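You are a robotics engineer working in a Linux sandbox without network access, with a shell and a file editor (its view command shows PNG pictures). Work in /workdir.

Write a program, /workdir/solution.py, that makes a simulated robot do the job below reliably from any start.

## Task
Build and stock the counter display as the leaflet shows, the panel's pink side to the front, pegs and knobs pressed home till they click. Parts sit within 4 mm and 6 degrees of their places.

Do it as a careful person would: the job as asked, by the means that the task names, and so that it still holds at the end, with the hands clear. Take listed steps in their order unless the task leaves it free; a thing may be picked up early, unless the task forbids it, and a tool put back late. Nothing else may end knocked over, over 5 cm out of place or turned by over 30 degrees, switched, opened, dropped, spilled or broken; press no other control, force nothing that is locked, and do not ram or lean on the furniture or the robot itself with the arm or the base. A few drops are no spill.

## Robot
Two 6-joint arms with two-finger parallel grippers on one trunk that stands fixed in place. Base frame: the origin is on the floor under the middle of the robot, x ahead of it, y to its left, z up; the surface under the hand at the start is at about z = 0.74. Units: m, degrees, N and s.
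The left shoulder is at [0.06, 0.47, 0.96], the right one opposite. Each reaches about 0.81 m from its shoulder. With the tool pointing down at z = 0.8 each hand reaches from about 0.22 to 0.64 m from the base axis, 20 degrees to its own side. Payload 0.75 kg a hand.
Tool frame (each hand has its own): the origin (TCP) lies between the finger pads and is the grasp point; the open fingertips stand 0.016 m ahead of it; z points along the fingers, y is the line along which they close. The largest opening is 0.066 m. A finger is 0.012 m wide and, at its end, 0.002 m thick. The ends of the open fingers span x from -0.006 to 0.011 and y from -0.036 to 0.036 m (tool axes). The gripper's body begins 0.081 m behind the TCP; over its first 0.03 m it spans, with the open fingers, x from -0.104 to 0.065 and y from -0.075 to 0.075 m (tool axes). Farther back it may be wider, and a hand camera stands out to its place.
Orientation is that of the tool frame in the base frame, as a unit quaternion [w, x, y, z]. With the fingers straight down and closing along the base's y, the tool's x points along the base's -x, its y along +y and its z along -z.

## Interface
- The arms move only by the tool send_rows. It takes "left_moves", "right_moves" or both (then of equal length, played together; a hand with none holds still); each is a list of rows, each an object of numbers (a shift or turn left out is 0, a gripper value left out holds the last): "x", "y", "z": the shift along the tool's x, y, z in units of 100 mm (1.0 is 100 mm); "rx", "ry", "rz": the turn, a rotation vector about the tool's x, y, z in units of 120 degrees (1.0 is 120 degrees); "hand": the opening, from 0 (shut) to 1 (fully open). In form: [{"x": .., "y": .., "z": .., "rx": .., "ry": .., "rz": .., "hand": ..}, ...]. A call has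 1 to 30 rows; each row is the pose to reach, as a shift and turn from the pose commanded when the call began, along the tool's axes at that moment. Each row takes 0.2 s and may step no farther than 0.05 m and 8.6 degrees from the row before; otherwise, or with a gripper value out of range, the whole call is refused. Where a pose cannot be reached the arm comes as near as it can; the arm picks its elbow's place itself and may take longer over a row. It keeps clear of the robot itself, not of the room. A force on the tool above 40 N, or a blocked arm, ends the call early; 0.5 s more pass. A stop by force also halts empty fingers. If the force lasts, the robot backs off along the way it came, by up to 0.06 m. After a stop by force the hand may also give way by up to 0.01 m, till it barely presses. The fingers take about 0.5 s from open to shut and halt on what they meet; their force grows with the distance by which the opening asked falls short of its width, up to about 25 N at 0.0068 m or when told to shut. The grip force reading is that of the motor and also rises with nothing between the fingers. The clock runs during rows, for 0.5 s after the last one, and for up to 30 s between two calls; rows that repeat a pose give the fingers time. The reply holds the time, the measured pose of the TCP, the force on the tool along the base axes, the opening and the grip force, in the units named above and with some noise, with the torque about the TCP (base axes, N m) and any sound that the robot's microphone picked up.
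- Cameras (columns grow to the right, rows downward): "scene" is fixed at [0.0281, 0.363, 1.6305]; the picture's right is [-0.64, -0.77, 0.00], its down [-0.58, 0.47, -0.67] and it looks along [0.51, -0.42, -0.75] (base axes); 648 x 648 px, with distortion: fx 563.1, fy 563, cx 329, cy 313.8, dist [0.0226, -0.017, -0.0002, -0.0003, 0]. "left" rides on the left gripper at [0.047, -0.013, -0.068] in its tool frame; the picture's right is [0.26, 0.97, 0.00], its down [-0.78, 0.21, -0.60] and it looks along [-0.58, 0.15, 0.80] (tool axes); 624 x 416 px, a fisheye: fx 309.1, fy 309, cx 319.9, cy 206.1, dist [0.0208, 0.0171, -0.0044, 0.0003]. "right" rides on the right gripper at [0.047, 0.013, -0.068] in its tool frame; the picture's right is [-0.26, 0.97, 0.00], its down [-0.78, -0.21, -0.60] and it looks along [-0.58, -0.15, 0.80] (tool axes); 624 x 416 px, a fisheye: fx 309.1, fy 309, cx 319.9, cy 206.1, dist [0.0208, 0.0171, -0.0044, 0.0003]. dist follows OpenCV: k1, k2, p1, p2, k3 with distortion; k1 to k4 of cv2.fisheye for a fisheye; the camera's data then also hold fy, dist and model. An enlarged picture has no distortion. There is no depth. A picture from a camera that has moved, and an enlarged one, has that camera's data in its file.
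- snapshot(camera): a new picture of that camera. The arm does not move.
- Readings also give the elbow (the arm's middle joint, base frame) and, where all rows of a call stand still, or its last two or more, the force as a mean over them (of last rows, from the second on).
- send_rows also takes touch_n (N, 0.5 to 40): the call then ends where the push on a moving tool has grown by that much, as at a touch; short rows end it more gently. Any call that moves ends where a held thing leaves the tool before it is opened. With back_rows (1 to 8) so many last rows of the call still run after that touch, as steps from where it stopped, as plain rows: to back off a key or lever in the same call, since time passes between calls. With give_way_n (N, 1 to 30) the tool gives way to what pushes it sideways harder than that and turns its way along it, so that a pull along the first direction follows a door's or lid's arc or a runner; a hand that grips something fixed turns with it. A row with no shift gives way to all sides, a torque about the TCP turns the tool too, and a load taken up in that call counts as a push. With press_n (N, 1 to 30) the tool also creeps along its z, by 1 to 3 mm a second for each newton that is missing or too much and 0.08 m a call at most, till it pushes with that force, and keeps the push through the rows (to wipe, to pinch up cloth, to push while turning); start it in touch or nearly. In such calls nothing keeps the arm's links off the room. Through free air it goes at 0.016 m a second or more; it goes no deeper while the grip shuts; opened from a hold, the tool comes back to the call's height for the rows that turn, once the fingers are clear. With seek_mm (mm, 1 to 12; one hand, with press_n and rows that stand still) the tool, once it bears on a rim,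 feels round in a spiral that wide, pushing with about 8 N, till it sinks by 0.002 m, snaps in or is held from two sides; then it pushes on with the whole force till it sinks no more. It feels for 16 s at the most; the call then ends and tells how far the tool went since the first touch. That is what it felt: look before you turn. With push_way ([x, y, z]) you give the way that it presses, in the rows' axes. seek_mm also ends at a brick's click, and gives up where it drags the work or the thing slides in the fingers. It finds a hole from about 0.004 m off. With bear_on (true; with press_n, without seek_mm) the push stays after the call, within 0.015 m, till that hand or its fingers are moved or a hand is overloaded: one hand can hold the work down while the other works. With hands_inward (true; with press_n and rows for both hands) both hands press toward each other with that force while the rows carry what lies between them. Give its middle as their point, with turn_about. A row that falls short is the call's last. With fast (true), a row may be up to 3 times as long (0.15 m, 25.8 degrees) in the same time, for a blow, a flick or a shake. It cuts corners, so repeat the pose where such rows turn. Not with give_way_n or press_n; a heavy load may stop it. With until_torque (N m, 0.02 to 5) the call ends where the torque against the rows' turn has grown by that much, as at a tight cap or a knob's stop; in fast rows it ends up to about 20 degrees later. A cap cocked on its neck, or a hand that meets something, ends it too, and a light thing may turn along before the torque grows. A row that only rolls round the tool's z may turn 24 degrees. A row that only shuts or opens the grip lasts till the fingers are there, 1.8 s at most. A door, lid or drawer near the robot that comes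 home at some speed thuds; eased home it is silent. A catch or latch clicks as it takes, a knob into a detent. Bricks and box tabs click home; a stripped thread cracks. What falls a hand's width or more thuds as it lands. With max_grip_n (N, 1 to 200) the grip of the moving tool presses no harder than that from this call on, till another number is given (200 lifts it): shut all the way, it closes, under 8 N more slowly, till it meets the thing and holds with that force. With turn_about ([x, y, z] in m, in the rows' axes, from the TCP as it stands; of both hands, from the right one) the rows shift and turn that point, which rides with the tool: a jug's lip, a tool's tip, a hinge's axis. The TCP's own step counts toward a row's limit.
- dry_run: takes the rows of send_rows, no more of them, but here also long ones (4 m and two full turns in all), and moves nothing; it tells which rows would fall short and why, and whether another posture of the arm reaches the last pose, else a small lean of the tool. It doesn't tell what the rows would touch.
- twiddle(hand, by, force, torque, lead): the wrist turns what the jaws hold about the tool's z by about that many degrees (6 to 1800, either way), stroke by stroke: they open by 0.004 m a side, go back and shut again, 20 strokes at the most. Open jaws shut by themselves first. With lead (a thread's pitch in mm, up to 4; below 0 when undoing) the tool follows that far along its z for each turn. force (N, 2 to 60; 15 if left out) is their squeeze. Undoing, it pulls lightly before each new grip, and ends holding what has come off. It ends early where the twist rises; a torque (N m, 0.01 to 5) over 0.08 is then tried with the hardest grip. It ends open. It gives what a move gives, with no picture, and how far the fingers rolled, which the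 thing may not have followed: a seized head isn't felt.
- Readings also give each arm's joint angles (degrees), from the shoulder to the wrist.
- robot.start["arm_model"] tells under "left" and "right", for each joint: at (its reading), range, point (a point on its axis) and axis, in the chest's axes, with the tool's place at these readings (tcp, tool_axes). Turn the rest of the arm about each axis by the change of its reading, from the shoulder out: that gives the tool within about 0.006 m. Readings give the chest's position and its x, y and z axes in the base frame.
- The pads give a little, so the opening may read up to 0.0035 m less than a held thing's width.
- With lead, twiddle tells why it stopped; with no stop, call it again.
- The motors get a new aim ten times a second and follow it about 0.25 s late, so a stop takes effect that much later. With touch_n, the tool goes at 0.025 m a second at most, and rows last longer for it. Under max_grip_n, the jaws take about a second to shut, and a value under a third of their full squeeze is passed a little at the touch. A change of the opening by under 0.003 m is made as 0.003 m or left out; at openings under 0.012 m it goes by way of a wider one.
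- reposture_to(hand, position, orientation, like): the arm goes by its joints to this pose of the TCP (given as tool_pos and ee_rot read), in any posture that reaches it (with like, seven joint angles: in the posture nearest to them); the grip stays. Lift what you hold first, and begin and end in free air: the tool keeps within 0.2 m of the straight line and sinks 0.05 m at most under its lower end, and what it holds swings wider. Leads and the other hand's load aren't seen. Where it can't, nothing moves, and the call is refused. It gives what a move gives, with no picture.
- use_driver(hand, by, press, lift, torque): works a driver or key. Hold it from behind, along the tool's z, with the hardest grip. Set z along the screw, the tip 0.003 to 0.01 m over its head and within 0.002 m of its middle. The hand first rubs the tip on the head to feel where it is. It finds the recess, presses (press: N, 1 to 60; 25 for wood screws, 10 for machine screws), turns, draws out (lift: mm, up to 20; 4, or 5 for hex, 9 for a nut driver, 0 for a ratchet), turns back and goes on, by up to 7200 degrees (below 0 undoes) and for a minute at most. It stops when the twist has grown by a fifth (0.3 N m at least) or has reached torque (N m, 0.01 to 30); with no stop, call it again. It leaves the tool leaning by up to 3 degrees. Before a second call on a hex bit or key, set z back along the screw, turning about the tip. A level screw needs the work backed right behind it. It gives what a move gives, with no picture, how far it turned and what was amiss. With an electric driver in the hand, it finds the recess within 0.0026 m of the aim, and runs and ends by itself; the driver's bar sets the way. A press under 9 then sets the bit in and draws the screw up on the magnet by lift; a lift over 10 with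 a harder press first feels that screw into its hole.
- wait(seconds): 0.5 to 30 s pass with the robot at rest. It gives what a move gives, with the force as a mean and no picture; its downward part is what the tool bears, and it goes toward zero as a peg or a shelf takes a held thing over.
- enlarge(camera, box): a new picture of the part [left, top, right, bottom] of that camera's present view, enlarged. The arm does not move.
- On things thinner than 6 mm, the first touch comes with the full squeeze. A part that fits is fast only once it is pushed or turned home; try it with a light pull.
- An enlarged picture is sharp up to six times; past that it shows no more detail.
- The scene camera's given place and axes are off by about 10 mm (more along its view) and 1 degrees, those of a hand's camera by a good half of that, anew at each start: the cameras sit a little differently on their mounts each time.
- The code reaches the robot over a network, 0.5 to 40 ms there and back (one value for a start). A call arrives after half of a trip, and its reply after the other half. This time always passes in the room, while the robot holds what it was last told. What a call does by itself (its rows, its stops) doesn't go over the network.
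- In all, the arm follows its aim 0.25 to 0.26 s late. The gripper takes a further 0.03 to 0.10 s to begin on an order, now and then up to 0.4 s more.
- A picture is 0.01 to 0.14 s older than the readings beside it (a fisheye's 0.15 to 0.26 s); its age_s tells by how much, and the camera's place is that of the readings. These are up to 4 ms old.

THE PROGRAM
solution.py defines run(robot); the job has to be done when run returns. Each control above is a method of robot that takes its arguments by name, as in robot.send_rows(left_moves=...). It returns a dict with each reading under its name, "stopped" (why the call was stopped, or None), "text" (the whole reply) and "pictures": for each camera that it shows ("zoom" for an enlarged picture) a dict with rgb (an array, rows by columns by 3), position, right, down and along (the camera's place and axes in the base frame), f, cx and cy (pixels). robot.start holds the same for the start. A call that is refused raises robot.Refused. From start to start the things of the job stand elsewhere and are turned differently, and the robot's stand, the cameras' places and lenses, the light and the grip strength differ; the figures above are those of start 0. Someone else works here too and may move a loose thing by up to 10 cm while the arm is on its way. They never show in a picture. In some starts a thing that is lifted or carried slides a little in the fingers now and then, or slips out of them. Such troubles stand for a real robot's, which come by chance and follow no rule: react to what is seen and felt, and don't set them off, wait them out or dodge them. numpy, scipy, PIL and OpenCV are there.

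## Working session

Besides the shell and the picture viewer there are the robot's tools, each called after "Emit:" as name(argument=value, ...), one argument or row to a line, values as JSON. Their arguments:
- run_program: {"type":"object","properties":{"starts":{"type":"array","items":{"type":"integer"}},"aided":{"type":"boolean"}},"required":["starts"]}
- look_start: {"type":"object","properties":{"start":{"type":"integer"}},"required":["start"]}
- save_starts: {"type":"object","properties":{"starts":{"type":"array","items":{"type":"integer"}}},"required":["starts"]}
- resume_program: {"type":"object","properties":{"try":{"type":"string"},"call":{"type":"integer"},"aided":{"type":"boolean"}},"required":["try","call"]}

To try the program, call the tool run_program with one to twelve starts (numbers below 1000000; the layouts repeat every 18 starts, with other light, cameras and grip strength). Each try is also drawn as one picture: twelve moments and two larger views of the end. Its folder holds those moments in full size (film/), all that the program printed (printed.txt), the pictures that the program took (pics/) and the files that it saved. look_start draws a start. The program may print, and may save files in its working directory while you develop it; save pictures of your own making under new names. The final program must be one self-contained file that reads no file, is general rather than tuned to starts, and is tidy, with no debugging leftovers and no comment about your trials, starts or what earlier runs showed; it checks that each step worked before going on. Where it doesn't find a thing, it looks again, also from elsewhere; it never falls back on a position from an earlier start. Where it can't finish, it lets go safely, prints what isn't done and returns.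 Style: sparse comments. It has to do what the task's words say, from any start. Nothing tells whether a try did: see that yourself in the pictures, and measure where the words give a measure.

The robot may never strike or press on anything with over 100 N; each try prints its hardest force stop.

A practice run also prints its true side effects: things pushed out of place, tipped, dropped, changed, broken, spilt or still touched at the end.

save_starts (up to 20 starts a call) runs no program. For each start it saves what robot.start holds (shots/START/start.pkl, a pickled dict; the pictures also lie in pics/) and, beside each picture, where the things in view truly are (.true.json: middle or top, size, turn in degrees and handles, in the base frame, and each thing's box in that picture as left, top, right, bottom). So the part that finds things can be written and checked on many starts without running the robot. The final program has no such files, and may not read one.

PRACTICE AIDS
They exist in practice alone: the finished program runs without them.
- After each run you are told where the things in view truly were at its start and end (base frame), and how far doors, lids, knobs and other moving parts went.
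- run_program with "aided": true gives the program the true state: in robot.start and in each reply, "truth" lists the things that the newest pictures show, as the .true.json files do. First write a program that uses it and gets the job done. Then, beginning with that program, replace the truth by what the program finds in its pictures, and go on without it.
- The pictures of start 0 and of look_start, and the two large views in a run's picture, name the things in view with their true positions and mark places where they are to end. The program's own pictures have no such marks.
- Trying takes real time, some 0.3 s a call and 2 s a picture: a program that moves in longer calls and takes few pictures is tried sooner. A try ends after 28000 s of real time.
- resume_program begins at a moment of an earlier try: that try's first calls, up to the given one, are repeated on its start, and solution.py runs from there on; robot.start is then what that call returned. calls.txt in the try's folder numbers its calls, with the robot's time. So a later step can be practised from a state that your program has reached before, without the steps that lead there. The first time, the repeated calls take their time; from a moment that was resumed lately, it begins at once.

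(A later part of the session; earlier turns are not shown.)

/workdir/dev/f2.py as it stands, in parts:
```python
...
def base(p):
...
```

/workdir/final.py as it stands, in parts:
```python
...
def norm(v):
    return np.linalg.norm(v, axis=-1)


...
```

Emit:
run_program(
  starts=[152,153,154,155,156,157,158,159,160,161,162,163],
)

```text
start 152: the program ran to its end; ended at 2086 s after 1051 calls; force stops 11, the hardest at 40 N; side effects: none; picture: runs/096_start152/film.png
truly, at the start (base frame, m): display base middle [0.581, -0.135, 0.757], turned -88.0 degrees; grooved post middle [0.555, 0.28, 0.854], turned -180.0 degrees; grooved post middle [0.555, 0.21, 0.854], turned -180.0 degrees; pink peg panel middle [0.746, 0.2, 0.81], turned -90.0 degrees; header sign middle [0.695, 0.2, 0.769], turned -90.0 degrees; red hair tie card middle [0.625, -0.442, 0.784], turned -90.0 degrees; yellow hair tie card middle [0.565, -0.358, 0.784], turned -90.0 degrees; blue hair tie card middle [0.625, -0.358, 0.784], turned -90.0 degrees; purple hair tie card middle [0.565, -0.442, 0.784], turned -90.0 degrees; black elastics tub middle [0.612, 0.084, 0.761], turned -1.0 degrees; orange elastics tub middle [0.452, -0.023, 0.761], turned -113.0 degrees; green elastics tub middle [0.398, 0.327, 0.761], turned -108.0 degrees; pink post knob middle [0.45, 0.242, 0.76], turned -169.0 degrees; pink post knob middle [0.455, 0.185, 0.76], turned -163.0 degrees; display peg middle [0.466, -0.331, 0.761], turned -90.0 degrees; display peg middle [0.466, -0.377, 0.761], turned -90.0 degrees
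truly, at the end (base frame, m): display base middle [0.337, 0.012, 0.757], turned -88.0 degrees; grooved post middle [0.38, 0.156, 0.859], turned -88.0 degrees; grooved post middle [0.39, -0.128, 0.858], turned 92.0 degrees; pink peg panel middle [0.385, 0.013, 0.84], turned -88.0 degrees; header sign middle [0.385, 0.014, 0.931], turned -88.0 degrees; red hair tie card middle [0.355, 0.105, 0.857], turned -86.0 degrees; yellow hair tie card middle [0.356, 0.043, 0.857], turned -86.0 degrees; blue hair tie card middle [0.359, -0.019, 0.857], turned -87.0 degrees; purple hair tie card middle [0.361, -0.081, 0.857], turned -86.0 degrees; black elastics tub middle [0.294, 0.084, 0.783], turned 31.0 degrees; orange elastics tub middle [0.298, 0.012, 0.783], turned 60.0 degrees; green elastics tub middle [0.3, -0.065, 0.783], turned -158.0 degrees; pink post knob middle [0.379, 0.159, 0.973], turned 94.0 degrees; pink post knob middle [0.39, -0.131, 0.973], turned -128.0 degrees; display peg middle [0.356, 0.105, 0.887], turned -86.0 degrees; display peg middle [0.358, 0.043, 0.887], turned -87.0 degrees
the panel is not where it was
All steps of the leaflet are done.

start 153: the program ran to its end; ended at 2332 s after 1152 calls; force stops 5, the hardest at 40 N; side effects: none; picture: runs/096_start153/film.png
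truly, at the start (base frame, m): display base middle [0.64, -0.129, 0.757], turned 98.0 degrees; grooved post middle [0.555, 0.28, 0.854], turned -180.0 degrees; grooved post middle [0.555, 0.21, 0.854], turned -180.0 degrees; pink peg panel middle [0.746, 0.2, 0.81], turned -90.0 degrees; header sign middle [0.695, 0.2, 0.769], turned -90.0 degrees; red hair tie card middle [0.625, -0.442, 0.784], turned -90.0 degrees; yellow hair tie card middle [0.565, -0.358, 0.784], turned -90.0 degrees; blue hair tie card middle [0.625, -0.358, 0.784], turned -90.0 degrees; purple hair tie card middle [0.565, -0.442, 0.784], turned -90.0 degrees; black elastics tub middle [0.516, 0.097, 0.761], turned -58.0 degrees; orange elastics tub middle [0.503, -0.26, 0.761], turned -177.0 degrees; green elastics tub middle [0.375, -0.324, 0.761], turned 89.0 degrees; pink post knob middle [0.402, 0.293, 0.752], turned 83.0 degrees; pink post knob middle [0.458, 0.104, 0.752], turned -138.0 degrees; display peg middle [0.466, -0.331, 0.761], turned -90.0 degrees; display peg middle [0.466, -0.377, 0.761], turned -90.0 degrees
truly, at the end (base frame, m): display base middle [0.343, 0.009, 0.757], turned -88.0 degrees; grooved post middle [0.387, 0.153, 0.859], turned -88.0 degrees; grooved post middle [0.395, -0.131, 0.858], turned 91.0 degrees; pink peg panel middle [0.391, 0.012, 0.84], turned -88.0 degrees; header sign middle [0.39, 0.011, 0.931], turned -88.0 degrees; red hair tie card middle [0.361, 0.104, 0.857], turned -87.0 degrees; yellow hair tie card middle [0.363, 0.043, 0.858], turned -88.0 degrees; blue hair tie card middle [0.365, -0.018, 0.857], turned -88.0 degrees; purple hair tie card middle [0.365, -0.081, 0.858], turned -89.0 degrees; black elastics tub middle [0.301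, 0.083, 0.783], turned 73.0 degrees; orange elastics tub middle [0.304, 0.008, 0.783], turned -25.0 degrees; green elastics tub middle [0.306, -0.067, 0.783], turned -23.0 degrees; pink post knob middle [0.387, 0.156, 0.973], turned 57.0 degrees; pink post knob middle [0.395, -0.134, 0.973], turned 118.0 degrees; display peg middle [0.363, 0.105, 0.887], turned -86.0 degrees; display peg middle [0.365, 0.043, 0.888], turned -73.0 degrees
the left arm was stopped on its way
the header is not where it was
All steps of the leaflet are done.

start 154: the program ran to its end; ended at 2095 s after 1057 calls; force stops 6, the hardest at 40 N; side effects: none; picture: runs/096_start154/film.png
truly, at the start (base frame, m): display base middle [0.531, -0.115, 0.757], turned 85.0 degrees; grooved post middle [0.555, 0.28, 0.854], turned -180.0 degrees; grooved post middle [0.555, 0.21, 0.854], turned -180.0 degrees; pink peg panel middle [0.746, 0.2, 0.81], turned -90.0 degrees; header sign middle [0.695, 0.2, 0.769], turned -90.0 degrees; red hair tie card middle [0.625, -0.442, 0.784], turned -90.0 degrees; yellow hair tie card middle [0.565, -0.358, 0.784], turned -90.0 degrees; blue hair tie card middle [0.625, -0.358, 0.784], turned -90.0 degrees; purple hair tie card middle [0.565, -0.442, 0.784], turned -90.0 degrees; black elastics tub middle [0.361, -0.264, 0.761], turned -139.0 degrees; orange elastics tub middle [0.381, -0.408, 0.761], turned 151.0 degrees; green elastics tub middle [0.398, 0.005, 0.761], turned 162.0 degrees; pink post knob middle [0.46, 0.248, 0.76], turned -90.0 degrees; pink post knob middle [0.327, 0.016, 0.752], turned -31.0 degrees; display peg middle [0.466, -0.331, 0.761], turned -90.0 degrees; display peg middle [0.466,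 -0.377, 0.761], turned -90.0 degrees
truly, at the end (base frame, m): display base middle [0.34, 0.009, 0.757], turned -86.0 degrees; grooved post middle [0.377, 0.155, 0.859], turned -86.0 degrees; grooved post middle [0.398, -0.129, 0.858], turned 94.0 degrees; pink peg panel middle [0.387, 0.015, 0.84], turned -86.0 degrees; header sign middle [0.387, 0.014, 0.931], turned -86.0 degrees; red hair tie card middle [0.354, 0.105, 0.858], turned -85.0 degrees; yellow hair tie card middle [0.357, 0.044, 0.858], turned -86.0 degrees; blue hair tie card middle [0.362, -0.019, 0.858], turned -85.0 degrees; purple hair tie card middle [0.367, -0.08, 0.857], turned -84.0 degrees; black elastics tub middle [0.295, 0.081, 0.783], turned 116.0 degrees; orange elastics tub middle [0.299, 0.006, 0.783], turned -158.0 degrees; green elastics tub middle [0.306, -0.069, 0.783], turned 37.0 degrees; pink post knob middle [0.376, 0.158, 0.973], turned -112.0 degrees; pink post knob middle [0.399, -0.132, 0.973], turned -113.0 degrees; display peg middle [0.355, 0.105, 0.888], turned -85.0 degrees; display peg middle [0.36, 0.044, 0.888], turned -86.0 degrees
All steps of the leaflet are done.

start 155: the program ran to its end; ended at 1950 s after 977 calls; force stops 3, the hardest at 40 N; side effects: none; picture: runs/096_start155/film.png
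truly, at the start (base frame, m): display base middle [0.354, -0.033, 0.757], turned -179.0 degrees; grooved post middle [0.555, 0.28, 0.854], turned -180.0 degrees; grooved post middle [0.555, 0.21, 0.854], turned -180.0 degrees; pink peg panel middle [0.746, 0.2, 0.81], turned -90.0 degrees; header sign middle [0.695, 0.2, 0.769], turned -90.0 degrees; red hair tie card middle [0.625, -0.442, 0.784], turned -90.0 degrees; yellow hair tie card middle [0.565, -0.358, 0.784], turned -90.0 degrees; blue hair tie card middle [0.625, -0.358, 0.784], turned -90.0 degrees; purple hair tie card middle [0.565, -0.442, 0.784], turned -90.0 degrees; black elastics tub middle [0.362, 0.132, 0.761], turned 100.0 degrees; orange elastics tub middle [0.392, -0.16, 0.761], turned 13.0 degrees; green elastics tub middle [0.615, 0.18, 0.761], turned 121.0 degrees; pink post knob middle [0.504, 0.343, 0.754], turned 42.0 degrees; pink post knob middle [0.464, 0.235, 0.76], turned 71.0 degrees; display peg middle [0.466, -0.331, 0.761], turned -90.0 degrees; display peg middle [0.466, -0.377, 0.761], turned -90.0 degrees
truly, at the end (base frame, m): display base middle [0.344, 0.016, 0.757], turned -90.0 degrees; grooved post middle [0.392, 0.158, 0.859], turned -90.0 degrees; grooved post middle [0.391, -0.126, 0.858], turned 89.0 degrees; pink peg panel middle [0.391, 0.018, 0.84], turned -90.0 degrees; header sign middle [0.391, 0.016, 0.931], turned -90.0 degrees; red hair tie card middle [0.364, 0.111, 0.858], turned -89.0 degrees; yellow hair tie card middle [0.363, 0.049, 0.857], turned -90.0 degrees; blue hair tie card middle [0.364, -0.014, 0.858], turned -89.0 degrees; purple hair tie card middle [0.363, -0.075, 0.856], turned -90.0 degrees; black elastics tub middle [0.303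, 0.091, 0.783], turned -92.0 degrees; orange elastics tub middle [0.304, 0.016, 0.783], turned -119.0 degrees; green elastics tub middle [0.303, -0.06, 0.783], turned 130.0 degrees; pink post knob middle [0.392, 0.161, 0.973], turned -84.0 degrees; pink post knob middle [0.391, -0.129, 0.973], turned 54.0 degrees; display peg middle [0.367, 0.111, 0.888], turned -90.0 degrees; display peg middle [0.366, 0.049, 0.887], turned -89.0 degrees
All steps of the leaflet are done.

start 156: the program ran to its end; ended at 2143 s after 1055 calls; force stops 7, the hardest at 40 N; side effects: none; picture: runs/096_start156/film.png
truly, at the start (base frame, m): display base middle [0.605, -0.123, 0.757], turned -84.0 degrees; grooved post middle [0.555, 0.28, 0.854], turned -180.0 degrees; grooved post middle [0.555, 0.21, 0.854], turned -180.0 degrees; pink peg panel middle [0.746, 0.2, 0.81], turned -90.0 degrees; header sign middle [0.695, 0.2, 0.769], turned -90.0 degrees; red hair tie card middle [0.625, -0.442, 0.784], turned -90.0 degrees; yellow hair tie card middle [0.565, -0.358, 0.784], turned -90.0 degrees; blue hair tie card middle [0.625, -0.358, 0.784], turned -90.0 degrees; purple hair tie card middle [0.565, -0.442, 0.784], turned -90.0 degrees; black elastics tub middle [0.421, -0.162, 0.761], turned 88.0 degrees; orange elastics tub middle [0.455, -0.254, 0.761], turned -89.0 degrees; green elastics tub middle [0.296, -0.088, 0.761], turned -178.0 degrees; pink post knob middle [0.348, 0.211, 0.752], turned 81.0 degrees; pink post knob middle [0.459, 0.196, 0.76], turned -94.0 degrees; display peg middle [0.466, -0.331, 0.761], turned -90.0 degrees; display peg middle [0.466, -0.377, 0.761], turned -90.0 degrees
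truly, at the end (base frame, m): display base middle [0.339, 0.009, 0.757], turned -88.0 degrees; grooved post middle [0.383, 0.153, 0.859], turned -89.0 degrees; grooved post middle [0.391, -0.131, 0.858], turned 92.0 degrees; pink peg panel middle [0.386, 0.011, 0.84], turned -88.0 degrees; header sign middle [0.386, 0.01, 0.931], turned -88.0 degrees; red hair tie card middle [0.356, 0.103, 0.857], turned -87.0 degrees; yellow hair tie card middle [0.359, 0.041, 0.857], turned -87.0 degrees; blue hair tie card middle [0.36, -0.021, 0.858], turned -87.0 degrees; purple hair tie card middle [0.361, -0.083, 0.857], turned -89.0 degrees; black elastics tub middle [0.298, 0.084, 0.783], turned -141.0 degrees; orange elastics tub middle [0.298, 0.009, 0.783], turned -99.0 degrees; green elastics tub middle [0.301, -0.068, 0.783], turned -21.0 degrees; pink post knob middle [0.382, 0.156, 0.973], turned -122.0 degrees; pink post knob middle [0.391, -0.134, 0.973], turned -16.0 degrees; display peg middle [0.359, 0.103, 0.887], turned -87.0 degrees; display peg middle [0.36, 0.041, 0.887], turned -87.0 degrees
All steps of the leaflet are done.

start 157: the program ran to its end; ended at 1935 s after 960 calls; force stops 1, the hardest at 40 N; side effects: none; picture: runs/096_start157/film.png
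truly, at the start (base frame, m): display base middle [0.547, -0.081, 0.757], turned -74.0 degrees; grooved post middle [0.555, 0.28, 0.854], turned -180.0 degrees; grooved post middle [0.555, 0.21, 0.854], turned -180.0 degrees; pink peg panel middle [0.746, 0.2, 0.81], turned -90.0 degrees; header sign middle [0.695, 0.2, 0.769], turned -90.0 degrees; red hair tie card middle [0.625, -0.442, 0.784], turned -90.0 degrees; yellow hair tie card middle [0.565, -0.358, 0.784], turned -90.0 degrees; blue hair tie card middle [0.625, -0.358, 0.784], turned -90.0 degrees; purple hair tie card middle [0.565, -0.442, 0.784], turned -90.0 degrees; black elastics tub middle [0.348, -0.373, 0.761], turned 83.0 degrees; orange elastics tub middle [0.344, -0.209, 0.761], turned -3.0 degrees; green elastics tub middle [0.358, -0.065, 0.761], turned -90.0 degrees; pink post knob middle [0.378, 0.301, 0.752], turned -71.0 degrees; pink post knob middle [0.443, 0.202, 0.76], turned 103.0 degrees; display peg middle [0.466, -0.331, 0.761], turned -90.0 degrees; display peg middle [0.466, -0.377, 0.761], turned -90.0 degrees
truly, at the end (base frame, m): display base middle [0.345, 0.012, 0.757], turned -87.0 degrees; grooved post middle [0.386, 0.156, 0.859], turned -87.0 degrees; grooved post middle [0.4, -0.128, 0.858], turned 93.0 degrees; pink peg panel middle [0.393, 0.016, 0.84], turned -87.0 degrees; header sign middle [0.393, 0.014, 0.931], turned -87.0 degrees; red hair tie card middle [0.36, 0.107, 0.858], turned -86.0 degrees; yellow hair tie card middle [0.364, 0.045, 0.857], turned -85.0 degrees; blue hair tie card middle [0.367, -0.017, 0.858], turned -87.0 degrees; purple hair tie card middle [0.371, -0.078, 0.858], turned -87.0 degrees; black elastics tub middle [0.302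, 0.085, 0.783], turned 155.0 degrees; orange elastics tub middle [0.305, 0.011, 0.783], turned 40.0 degrees; green elastics tub middle [0.31, -0.065, 0.783], turned -18.0 degrees; pink post knob middle [0.385, 0.159, 0.973], turned -99.0 degrees; pink post knob middle [0.4, -0.131, 0.973], turned -57.0 degrees; display peg middle [0.363, 0.107, 0.888], turned -87.0 degrees; display peg middle [0.366, 0.045, 0.888], turned -87.0 degrees
All steps of the leaflet are done.

start 158: the program ran to its end; ended at 2039 s after 991 calls; force stops 3, the hardest at 40 N; side effects: none; picture: runs/096_start158/film.png
truly, at the start (base frame, m): display base middle [0.579, -0.111, 0.757], turned -82.0 degrees; grooved post middle [0.555, 0.28, 0.854], turned -180.0 degrees; grooved post middle [0.555, 0.21, 0.854], turned -180.0 degrees; pink peg panel middle [0.746, 0.2, 0.81], turned -90.0 degrees; header sign middle [0.695, 0.2, 0.769], turned -90.0 degrees; red hair tie card middle [0.625, -0.442, 0.784], turned -90.0 degrees; yellow hair tie card middle [0.565, -0.358, 0.784], turned -90.0 degrees; blue hair tie card middle [0.625, -0.358, 0.784], turned -90.0 degrees; purple hair tie card middle [0.565, -0.442, 0.784], turned -90.0 degrees; black elastics tub middle [0.321, -0.28, 0.761], turned 93.0 degrees; orange elastics tub middle [0.714, -0.351, 0.761], turned -6.0 degrees; green elastics tub middle [0.337, 0.09, 0.761], turned 44.0 degrees; pink post knob middle [0.466, 0.296, 0.755], turned -70.0 degrees; pink post knob middle [0.589, 0.119, 0.752], turned 162.0 degrees; display peg middle [0.466, -0.331, 0.761], turned -90.0 degrees; display peg middle [0.466, -0.377, 0.761], turned -90.0 degrees
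truly, at the end (base frame, m): display base middle [0.338, 0.017, 0.757], turned -87.0 degrees; grooved post middle [0.378, 0.162, 0.859], turned -87.0 degrees; grooved post middle [0.394, -0.122, 0.858], turned 93.0 degrees; pink peg panel middle [0.386, 0.022, 0.84], turned -87.0 degrees; header sign middle [0.386, 0.02, 0.931], turned -87.0 degrees; red hair tie card middle [0.352, 0.113, 0.857], turned -85.0 degrees; yellow hair tie card middle [0.356, 0.051, 0.857], turned -86.0 degrees; blue hair tie card middle [0.36, -0.011, 0.857], turned -86.0 degrees; purple hair tie card middle [0.363, -0.072, 0.857], turned -86.0 degrees; black elastics tub middle [0.294, 0.091, 0.783], turned 165.0 degrees; orange elastics tub middle [0.299, 0.015, 0.783], turned 26.0 degrees; green elastics tub middle [0.303, -0.06, 0.783], turned 136.0 degrees; pink post knob middle [0.378, 0.165, 0.973], turned 112.0 degrees; pink post knob middle [0.394, -0.125, 0.973], turned -99.0 degrees; display peg middle [0.355, 0.113, 0.887], turned -85.0 degrees; display peg middle [0.359, 0.051, 0.887], turned -86.0 degrees
the knob is not where it was
All steps of the leaflet are done.

start 159: the program ran to its end; ended at 1966 s after 1007 calls; force stops 6, the hardest at 40 N; side effects: none; picture: runs/096_start159/film.png
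truly, at the start (base frame, m): display base middle [0.585, -0.077, 0.757], turned -89.0 degrees; grooved post middle [0.555, 0.28, 0.854], turned -180.0 degrees; grooved post middle [0.555, 0.21, 0.854], turned -180.0 degrees; pink peg panel middle [0.746, 0.2, 0.81], turned -90.0 degrees; header sign middle [0.695, 0.2, 0.769], turned -90.0 degrees; red hair tie card middle [0.625, -0.442, 0.784], turned -90.0 degrees; yellow hair tie card middle [0.565, -0.358, 0.784], turned -90.0 degrees; blue hair tie card middle [0.625, -0.358, 0.784], turned -90.0 degrees; black elastics tub middle [0.37, 0.037, 0.761], turned -49.0 degrees; orange elastics tub middle [0.366, -0.358, 0.761], turned 14.0 degrees; green elastics tub middle [0.373, -0.049, 0.761], turned 169.0 degrees; pink post knob middle [0.45, 0.326, 0.752], turned 81.0 degrees; pink post knob middle [0.443, 0.246, 0.76], turned -62.0 degrees; display peg middle [0.466, -0.331, 0.761], turned -90.0 degrees; display peg middle [0.466, -0.377, 0.761], turned -90.0 degrees; display peg middle [0.466, -0.423, 0.761], turned -90.0 degrees
truly, at the end (base frame, m): display base middle [0.328, 0.011, 0.757], turned -89.0 degrees; grooved post middle [0.373, 0.154, 0.859], turned -89.0 degrees; grooved post middle [0.378, -0.13, 0.858], turned 91.0 degrees; pink peg panel middle [0.376, 0.013, 0.84], turned -89.0 degrees; header sign middle [0.376, 0.012, 0.931], turned -89.0 degrees; red hair tie card middle [0.346, 0.105, 0.858], turned -88.0 degrees; yellow hair tie card middle [0.348, 0.043, 0.858], turned -89.0 degrees; blue hair tie card middle [0.348, -0.018, 0.857], turned -88.0 degrees; purple hair tie card middle [0.347, -0.08, 0.858], turned -88.0 degrees; black elastics tub middle [0.287, 0.085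, 0.783], turned 61.0 degrees; orange elastics tub middle [0.289, 0.011, 0.783], turned 66.0 degrees; green elastics tub middle [0.289, -0.065, 0.783], turned 61.0 degrees; pink post knob middle [0.373, 0.157, 0.973], turned 49.0 degrees; pink post knob middle [0.378, -0.133, 0.973], turned -33.0 degrees; display peg middle [0.349, 0.106, 0.888], turned -88.0 degrees; display peg middle [0.35, 0.044, 0.888], turned -89.0 degrees
the green tub is not where it was
All steps of the leaflet are done.

start 160: the program ran to its end; ended at 2038 s after 1046 calls; force stops 8, the hardest at 40 N; side effects: none; picture: runs/096_start160/film.png
truly, at the start (base frame, m): display base middle [0.557, -0.015, 0.757], turned -89.0 degrees; grooved post middle [0.555, 0.33, 0.854], turned -180.0 degrees; grooved post middle [0.555, 0.26, 0.854], turned -180.0 degrees; pink peg panel middle [0.746, 0.25, 0.81], turned -90.0 degrees; header sign middle [0.695, 0.25, 0.769], turned -90.0 degrees; red hair tie card middle [0.625, -0.392, 0.784], turned -90.0 degrees; yellow hair tie card middle [0.565, -0.308, 0.784], turned -90.0 degrees; blue hair tie card middle [0.625, -0.308, 0.784], turned -90.0 degrees; purple hair tie card middle [0.565, -0.392, 0.784], turned -90.0 degrees; black elastics tub middle [0.428, 0.07, 0.761], turned -54.0 degrees; orange elastics tub middle [0.351, 0.0, 0.761], turned 4.0 degrees; green elastics tub middle [0.345, -0.297, 0.761], turned -43.0 degrees; pink post knob middle [0.446, 0.381, 0.752], turned -178.0 degrees; pink post knob middle [0.456, 0.18, 0.752], turned -132.0 degrees; display peg middle [0.466, -0.281, 0.761], turned -90.0 degrees; display peg middle [0.466, -0.327, 0.761], turned -90.0 degrees
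truly, at the end (base frame, m): display base middle [0.335, 0.012, 0.757], turned -88.0 degrees; grooved post middle [0.379, 0.155, 0.859], turned -88.0 degrees; grooved post middle [0.387, -0.128, 0.858], turned 92.0 degrees; pink peg panel middle [0.383, 0.015, 0.84], turned -88.0 degrees; header sign middle [0.383, 0.013, 0.931], turned -88.0 degrees; red hair tie card middle [0.354, 0.107, 0.858], turned -88.0 degrees; yellow hair tie card middle [0.355, 0.045, 0.857], turned -87.0 degrees; blue hair tie card middle [0.356, -0.017, 0.858], turned -88.0 degrees; purple hair tie card middle [0.359, -0.079, 0.857], turned -87.0 degrees; black elastics tub middle [0.293, 0.085, 0.783], turned 118.0 degrees; orange elastics tub middle [0.294, 0.01, 0.783], turned -163.0 degrees; green elastics tub middle [0.297, -0.064, 0.783], turned 8.0 degrees; pink post knob middle [0.379, 0.158, 0.973], turned -150.0 degrees; pink post knob middle [0.387, -0.131, 0.973], turned -111.0 degrees; display peg middle [0.355, 0.107, 0.888], turned -88.0 degrees; display peg middle [0.357, 0.045, 0.887], turned -85.0 degrees
All steps of the leaflet are done.

start 161: the program ran to its end; ended at 1994 s after 978 calls; force stops 1, the hardest at 40 N; side effects: none; picture: runs/096_start161/film.png
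truly, at the start (base frame, m): display base middle [0.581, -0.085, 0.757], turned -90.0 degrees; grooved post middle [0.555, 0.28, 0.854], turned -180.0 degrees; grooved post middle [0.555, 0.21, 0.854], turned -180.0 degrees; pink peg panel middle [0.746, 0.2, 0.81], turned -90.0 degrees; header sign middle [0.695, 0.2, 0.769], turned -90.0 degrees; red hair tie card middle [0.625, -0.442, 0.784], turned -90.0 degrees; yellow hair tie card middle [0.565, -0.358, 0.784], turned -90.0 degrees; blue hair tie card middle [0.625, -0.358, 0.784], turned -90.0 degrees; purple hair tie card middle [0.565, -0.442, 0.784], turned -90.0 degrees; black elastics tub middle [0.723, -0.232, 0.761], turned -128.0 degrees; orange elastics tub middle [0.36, -0.066, 0.761], turned -84.0 degrees; green elastics tub middle [0.376, 0.312, 0.761], turned 134.0 degrees; pink post knob middle [0.46, 0.248, 0.76], turned -90.0 degrees; pink post knob middle [0.444, 0.078, 0.752], turned 52.0 degrees; display peg middle [0.466, -0.331, 0.761], turned -90.0 degrees; display peg middle [0.466, -0.377, 0.761], turned -90.0 degrees
truly, at the end (base frame, m): display base middle [0.343, 0.006, 0.757], turned -89.0 degrees; grooved post middle [0.389, 0.149, 0.859], turned -89.0 degrees; grooved post middle [0.393, -0.135, 0.858], turned 91.0 degrees; pink peg panel middle [0.391, 0.008, 0.84], turned -89.0 degrees; header sign middle [0.391, 0.006, 0.931], turned -89.0 degrees; red hair tie card middle [0.361, 0.101, 0.857], turned -88.0 degrees; yellow hair tie card middle [0.363, 0.039, 0.858], turned -88.0 degrees; blue hair tie card middle [0.364, -0.024, 0.858], turned -89.0 degrees; purple hair tie card middle [0.365, -0.084, 0.857], turned -88.0 degrees; black elastics tub middle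 [0.302, 0.081, 0.783], turned -97.0 degrees; orange elastics tub middle [0.305, 0.005, 0.783], turned -174.0 degrees; green elastics tub middle [0.305, -0.071, 0.783], turned 85.0 degrees; pink post knob middle [0.389, 0.152, 0.973], turned -66.0 degrees; pink post knob middle [0.393, -0.138, 0.973], turned 118.0 degrees; display peg middle [0.364, 0.101, 0.887], turned -87.0 degrees; display peg middle [0.366, 0.039, 0.888], turned -89.0 degrees
All steps of the leaflet are done.

start 162: the program ran to its end; ended at 2080 s after 989 calls; force stops 0; side effects: none; picture: runs/096_start162/film.png
truly, at the start (base frame, m): display base middle [0.605, -0.134, 0.757], turned -91.0 degrees; grooved post middle [0.555, 0.28, 0.854], turned -180.0 degrees; grooved post middle [0.555, 0.21, 0.854], turned -180.0 degrees; pink peg panel middle [0.746, 0.2, 0.81], turned -90.0 degrees; header sign middle [0.695, 0.2, 0.769], turned -90.0 degrees; red hair tie card middle [0.625, -0.442, 0.784], turned -90.0 degrees; yellow hair tie card middle [0.565, -0.358, 0.784], turned -90.0 degrees; blue hair tie card middle [0.625, -0.358, 0.784], turned -90.0 degrees; purple hair tie card middle [0.565, -0.442, 0.784], turned -90.0 degrees; black elastics tub middle [0.466, 0.053, 0.761], turned 86.0 degrees; orange elastics tub middle [0.322, -0.303, 0.761], turned 94.0 degrees; green elastics tub middle [0.43, -0.168, 0.761], turned 79.0 degrees; pink post knob middle [0.505, 0.294, 0.752], turned -87.0 degrees; pink post knob middle [0.532, 0.142, 0.754], turned 82.0 degrees; display peg middle [0.466, -0.331, 0.761], turned -90.0 degrees; display peg middle [0.466, -0.377, 0.761], turned -90.0 degrees
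truly, at the end (base frame, m): display base middle [0.337, 0.01, 0.757], turned -89.0 degrees; grooved post middle [0.382, 0.153, 0.859], turned -89.0 degrees; grooved post middle [0.388, -0.131, 0.858], turned 91.0 degrees; pink peg panel middle [0.385, 0.012, 0.84], turned -89.0 degrees; header sign middle [0.385, 0.01, 0.931], turned -89.0 degrees; red hair tie card middle [0.355, 0.105, 0.857], turned -88.0 degrees; yellow hair tie card middle [0.356, 0.043, 0.858], turned -89.0 degrees; blue hair tie card middle [0.357, -0.02, 0.858], turned -88.0 degrees; purple hair tie card middle [0.359, -0.081, 0.858], turned -88.0 degrees; black elastics tub middle [0.296, 0.084, 0.783], turned -125.0 degrees; orange elastics tub middle [0.298, 0.008, 0.783], turned 123.0 degrees; green elastics tub middle [0.298, -0.066, 0.783], turned 8.0 degrees; pink post knob middle [0.382, 0.156, 0.973], turned -159.0 degrees; pink post knob middle [0.388, -0.134, 0.973], turned -72.0 degrees; display peg middle [0.357, 0.105, 0.887], turned -88.0 degrees; display peg middle [0.359, 0.043, 0.888], turned -89.0 degrees
All steps of the leaflet are done.

start 163: the program ran to its end; ended at 2030 s after 1014 calls; force stops 3, the hardest at 40 N; side effects: none; picture: runs/096_start163/film.png
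truly, at the start (base frame, m): display base middle [0.576, -0.11, 0.757], turned -88.0 degrees; grooved post middle [0.555, 0.28, 0.854], turned -180.0 degrees; grooved post middle [0.555, 0.21, 0.854], turned -180.0 degrees; pink peg panel middle [0.746, 0.2, 0.81], turned -90.0 degrees; header sign middle [0.695, 0.2, 0.769], turned -90.0 degrees; red hair tie card middle [0.625, -0.442, 0.784], turned -90.0 degrees; yellow hair tie card middle [0.565, -0.358, 0.784], turned -90.0 degrees; blue hair tie card middle [0.625, -0.358, 0.784], turned -90.0 degrees; purple hair tie card middle [0.565, -0.442, 0.784], turned -90.0 degrees; black elastics tub middle [0.281, -0.275, 0.761], turned -179.0 degrees; orange elastics tub middle [0.363, -0.17, 0.761], turned -69.0 degrees; green elastics tub middle [0.403, -0.005, 0.761], turned -31.0 degrees; pink post knob middle [0.475, 0.348, 0.754], turned -40.0 degrees; pink post knob middle [0.522, 0.101, 0.752], turned 23.0 degrees; display peg middle [0.466, -0.331, 0.761], turned -90.0 degrees; display peg middle [0.466, -0.377, 0.761], turned -90.0 degrees
truly, at the end (base frame, m): display base middle [0.338, 0.006, 0.757], turned -89.0 degrees; grooved post middle [0.383, 0.149, 0.858], turned -89.0 degrees; grooved post middle [0.39, -0.135, 0.858], turned 91.0 degrees; pink peg panel middle [0.387, 0.007, 0.84], turned -89.0 degrees; header sign middle [0.387, 0.006, 0.931], turned -89.0 degrees; red hair tie card middle [0.357, 0.1, 0.857], turned -88.0 degrees; yellow hair tie card middle [0.359, 0.037, 0.857], turned -88.0 degrees; blue hair tie card middle [0.361, -0.025, 0.858], turned -87.0 degrees; purple hair tie card middle [0.362, -0.087, 0.858], turned -89.0 degrees; black elastics tub middle [0.296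, 0.079, 0.783], turned 12.0 degrees; orange elastics tub middle [0.297, 0.006, 0.783], turned -139.0 degrees; green elastics tub middle [0.301, -0.069, 0.783], turned -179.0 degrees; pink post knob middle [0.383, 0.152, 0.973], turned 71.0 degrees; pink post knob middle [0.39, -0.138, 0.973], turned 66.0 degrees; display peg middle [0.359, 0.099, 0.887], turned -87.0 degrees; display peg middle [0.361, 0.037, 0.887], turned -88.0 degrees
All steps of the leaflet are done.
```

```bash
cd /workdir && ls runs/096_start153 runs/096_start153/film; grep -n "def peg_shape" -A14 src/02_parts.py; grep -n '"peg"' -B1 -A6 src/11_mating.py src/10_base.py src/09_handling.py | head -70
```

```text
runs/096_start153:
calls.txt
film
film.png
pics
printed.txt
solution.py

runs/096_start153/film:
00_0s.png
01_43s.png
02_159s.png
03_244s.png
04_387s.png
05_547s.png
06_765s.png
07_1054s.png
08_1460s.png
09_1711s.png
10_2007s.png
11_2332s.png
50:def peg_shape():
51-    """z runs towards the stub; the origin is the face of the collar that meets the panel."""
52-    shape = Shape("steel", 0.7, 0.17).lathe((9.5, -3), (9.5, 0), sharp=(0, 1))
53-    shape.lathe((5, -43), (5, -3), joints=(0, 1)).lathe((3.7, 0), (3.7, 5.7), (2.7, STUB), joints=(0,))
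54-    return shape.lathe((2.6, -52.3), (6, -47.5), (6, -45.4), (5, -43), sharp=(0,), joints=(3,))
55-
56-
57-def card_shape(colour):
58-    """y runs to the card's back; the origin is the middle of its hole."""
59-    shape = Shape(colour, 1.0).box((-24, 24), (-1, 1), (CARD_HOLE - 82, CARD_HOLE))
60-    shape.box((-29, 29), (-5.3, 5.3), (CARD_HOLE - 72, CARD_HOLE - 42), edges=False).joined()
61-    return shape.hole((0, -1, 0), -Y, 7.5).hole((0, 1, 0), Y, 7.5)
62-
63-
64-def knob_shape():
src/11_mating.py-4-# For each kind of part: its play at its place (mm and degrees), and how far short of it it may be seen (mm).
src/11_mating.py:5:SEATING = {"post": (0.2, 0.15, 2.5), "panel": (0.4, 0.2, 2.5), "header": (0.4, 0.2, 2.5), "peg": (0.2, 0.8, 3.5),
src/11_mating.py-6-           "card": (0.7, 3, 3), "knob": (0.2, 0.5, 3.5), "tub": (0.7, 0.5, 2.5)}
src/11_mating.py-7-
src/11_mating.py-8-
src/11_mating.py-9-class Fit:
src/11_mating.py-10-    """How a part goes home, in mm: its pose there and the way in, both in the first host's frame; the travel
src/11_mating.py-11-    from the first touch to home, and how much of it shows that the part has entered; the part's leading points."""
--
src/10_base.py-181-        if part.kind in LYING:
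src/10_base.py:182:            rolls = range(0, 360, 30) if part.kind in ("peg", "tub") else LYING[part.kind][4]
src/10_base.py-183-            rests = [lying(part.kind, roll) for roll in rolls]
src/10_base.py-184-        if part.kind in ("tub", "knob"):
src/10_base.py-185-            rests += [pose((TUB_HEIGHT if part.kind == "tub" else KNOB_FLAT) * MM * Z)]
src/10_base.py-186-        if part.kind == "knob":
src/10_base.py-187-            rests += [pose(13.7 * MM * Z, spin(1, 93 * DEG) @ spin(2, roll * DEG)) for roll in range(0, 360, 30)]
src/10_base.py-188-        places = np.vstack([self.free_places(part, near) for near in (part.position, (0.33, 0.3 * arm.sign, TABLE))])
```

View /workdir/runs/096_start153/film.png

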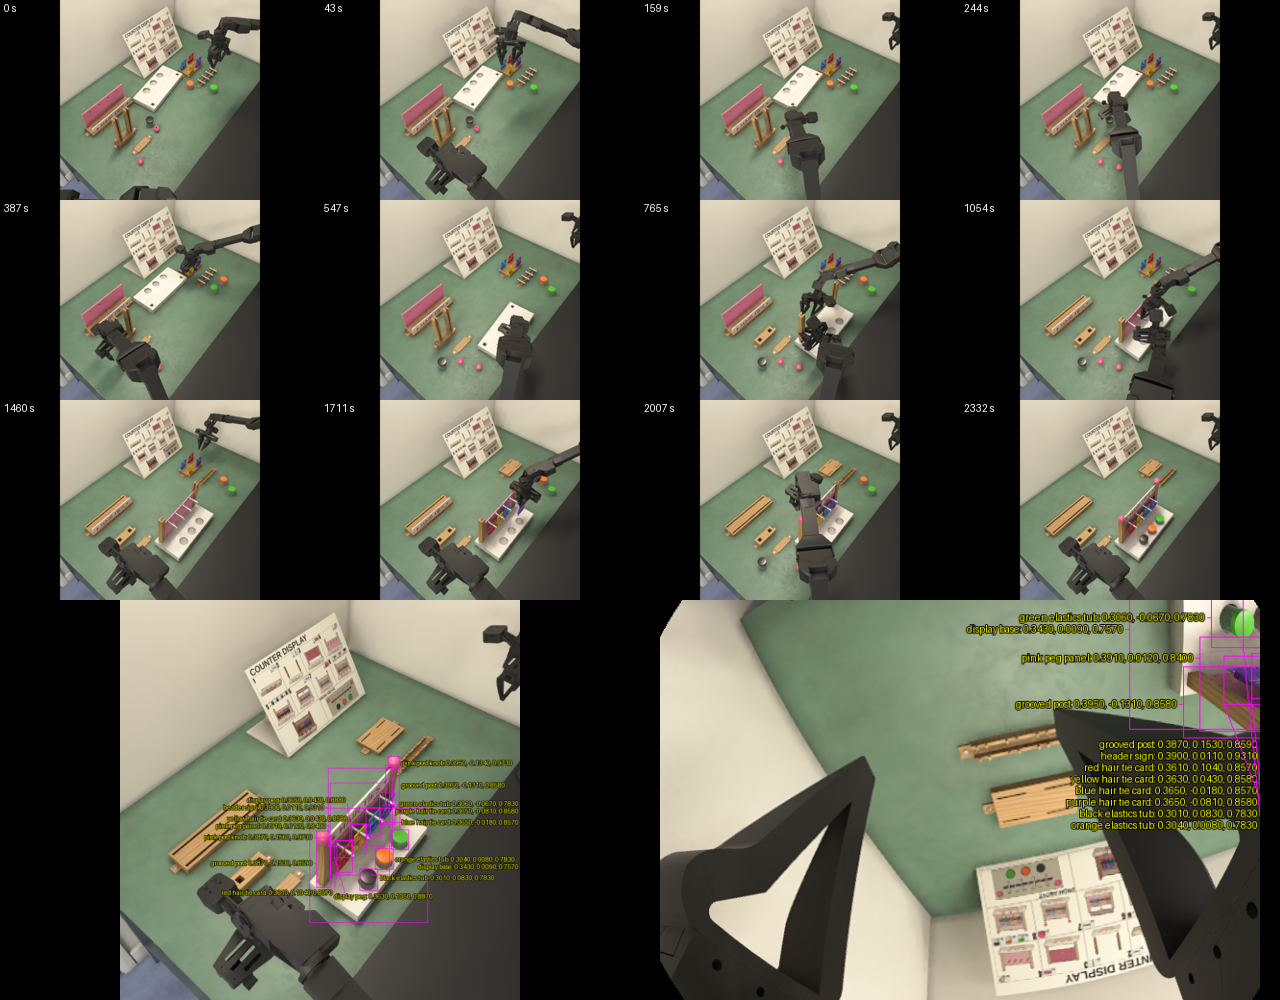

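```bash
cd /workdir && cat > /tmp/meas.py <<'E'
import numpy as np
# base(x,y,yaw); postL postR panel header red yellow blue purple black orange green knobL knobR peg1 peg2 (mm)
D={
152:(337,12,-88,"380 156 859;390 -128 858;385 13 840;385 14 931;355 105 857;356 43 857;359 -19 857;361 -81 857;294 84 783;298 12 783;300 -65 783;379 159 973;390 -131 973;356 105 887;358 43 887"),
153:(343,9,-88,"387 153 859;395 -131 858;391 12 840;390 11 931;361 104 857;363 43 858;365 -18 857;365 -81 858;301 83 783;304 8 783;306 -67 783;387 156 973;395 -134 973;363 105 887;365 43 888"),
154:(340,9,-86,"377 155 859;398 -129 858;387 15 840;387 14 931;354 105 858;357 44 858;362 -19 858;367 -80 857;295 81 783;299 6 783;306 -69 783;376 158 973;399 -132 973;355 105 888;360 44 888"),
155:(344,16,-90,"392 158 859;391 -126 858;391 18 840;391 16 931;364 111 858;363 49 857;364 -14 858;363 -75 856;303 91 783;304 16 783;303 -60 783;392 161 973;391 -129 973;367 111 888;366 49 887"),
156:(339,9,-88,"383 153 859;391 -131 858;386 11 840;386 10 931;356 103 857;359 41 857;360 -21 858;361 -83 857;298 84 783;298 9 783;301 -68 783;382 156 973;391 -134 973;359 103 887;360 41 887"),
157:(345,12,-87,"386 156 859;400 -128 858;393 16 840;393 14 931;360 107 858;364 45 857;367 -17 858;371 -78 858;302 85 783;305 11 783;310 -65 783;385 159 973;400 -131 973;363 107 888;366 45 888"),
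158:(338,17,-87,"378 162 859;394 -122 858;386 22 840;386 20 931;352 113 857;356 51 857;360 -11 857;363 -72 857;294 91 783;299 15 783;303 -60 783;378 165 973;394 -125 973;355 113 887;359 51 887"),
159:(328,11,-89,"373 154 859;378 -130 858;376 13 840;376 12 931;346 105 858;348 43 858;348 -18 857;347 -80 858;287 85 783;289 11 783;289 -65 783;373 157 973;378 -133 973;349 106 888;350 44 888"),
160:(335,12,-88,"379 155 859;387 -128 858;383 15 840;383 13 931;354 107 858;355 45 857;356 -17 858;359 -79 857;293 85 783;294 10 783;297 -64 783;379 158 973;387 -131 973;355 107 888;357 45 887"),
161:(343,6,-89,"389 149 859;393 -135 858;391 8 840;391 6 931;361 101 857;363 39 858;364 -24 858;365 -84 857;302 81 783;305 5 783;305 -71 783;389 152 973;393 -138 973;364 101 887;366 39 888"),
162:(337,10,-89,"382 153 859;388 -131 858;385 12 840;385 10 931;355 105 857;356 43 858;357 -20 858;359 -81 858;296 84 783;298 8 783;298 -66 783;382 156 973;388 -134 973;357 105 887;359 43 888"),
163:(338,6,-89,"383 149 858;390 -135 858;387 7 840;387 6 931;357 100 857;359 37 857;361 -25 858;362 -87 858;296 79 783;297 6 783;301 -69 783;383 152 973;390 -138 973;359 99 887;361 37 887")}
N='postL postR panel header red yellow blue purple black orange green knobL knobR peg1 peg2'.split()
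U=[142,-142,0,0,93,31,-31,-93,75,0,-75,145,-145,93,31]
R={}
for k,(x,y,_,s) in D.items():
    p=np.array([[float(v) for v in t.split()] for t in s.split(';')])
    u=p[0,:2]-p[1,:2];u/=np.linalg.norm(u);v=np.array([u[1],-u[0]])
    d=p[:,:2]-(x,y);R[k]=np.c_[d@u-U,d@v,p[:,2]]
A=np.array(list(R.values()));m=np.median(A,0);m[:,0]=0
for i,n in enumerate(N): print('%-7s along %+.1f..%+.1f  depth %.1f..%.1f  z %d..%d  worst %.1f'%(n,A[:,i,0].min(),A[:,i,0].max(),A[:,i,1].min(),A[:,i,1].max(),A[:,i,2].min(),A[:,i,2].max(),np.linalg.norm(A[:,i]-m[i],axis=1).max()))
print('153 peg2',R[153][-1])
E
python3 /tmp/meas.py; tail -3 runs/096_start153/calls.txt
cat > solution.py <<'E'
def run(robot):
    for camera in ("scene", "left", "right"):
        for t in robot.snapshot(camera=camera).get("truth", []):
            if "peg" in t["name"] and "panel" not in t["name"]:
                print(camera, t)
E
python3 - <<'E'
import cv2,glob,numpy as np
ims=[]
for k in range(152,164):
    f=sorted(glob.glob('/workdir/runs/096_start%d/film/11_*'%k))[0]
    im=cv2.imread(f);h=im.shape[0];s=h/648
    c=cv2.resize(im[int(240*s):int(540*s),int(270*s):int(570*s)],(400,400),interpolation=cv2.INTER_CUBIC)
    cv2.putText(c,str(k),(5,25),0,.8,(0,255,255),2);ims.append(c)
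cv2.imwrite('/workdir/pics/ends096.png',np.vstack([np.hstack(ims[i:i+4]) for i in (0,4,8)]))
E
```

```text
postL   along -0.3..+0.9  depth 47.5..48.5  z 858..859  worst 1.1
postR   along -0.5..+0.6  depth 47.5..48.5  z 858..858  worst 0.6
panel   along -0.7..+2.5  depth 47.0..49.0  z 840..840  worst 2.6
header  along -1.2..+1.5  depth 47.0..49.0  z 931..931  worst 1.7
red     along -0.7..+2.1  depth 19.3..21.7  z 857..858  worst 2.5
yellow  along -0.7..+2.7  depth 18.9..21.8  z 857..858  worst 3.0
blue    along -0.8..+3.4  depth 19.4..22.2  z 857..858  worst 3.7
purple  along -0.8..+2.7  depth 17.4..21.7  z 856..858  worst 3.4
black   along -1.5..+1.4  depth -41.3..-38.9  z 783..783  worst 1.6
orange  along -1.2..+1.4  depth -41.1..-38.0  z 783..783  worst 1.9
green   along -1.5..+0.9  depth -40.7..-38.7  z 783..783  worst 1.6
knobL   along -0.3..+0.9  depth 46.9..48.6  z 973..973  worst 1.3
knobR   along -0.5..+0.6  depth 47.5..48.4  z 973..973  worst 0.6
peg1    along -0.7..+2.4  depth 22.0..23.3  z 887..888  worst 2.4
peg2    along -0.8..+2.4  depth 21.9..23.8  z 887..888  worst 2.5
153 peg2 [  2.36704605  22.94864349 888.        ]
1150 2324.4 s enlarge
1151 2327.4 s send_rows
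1152 2331.5 s send_rows
```

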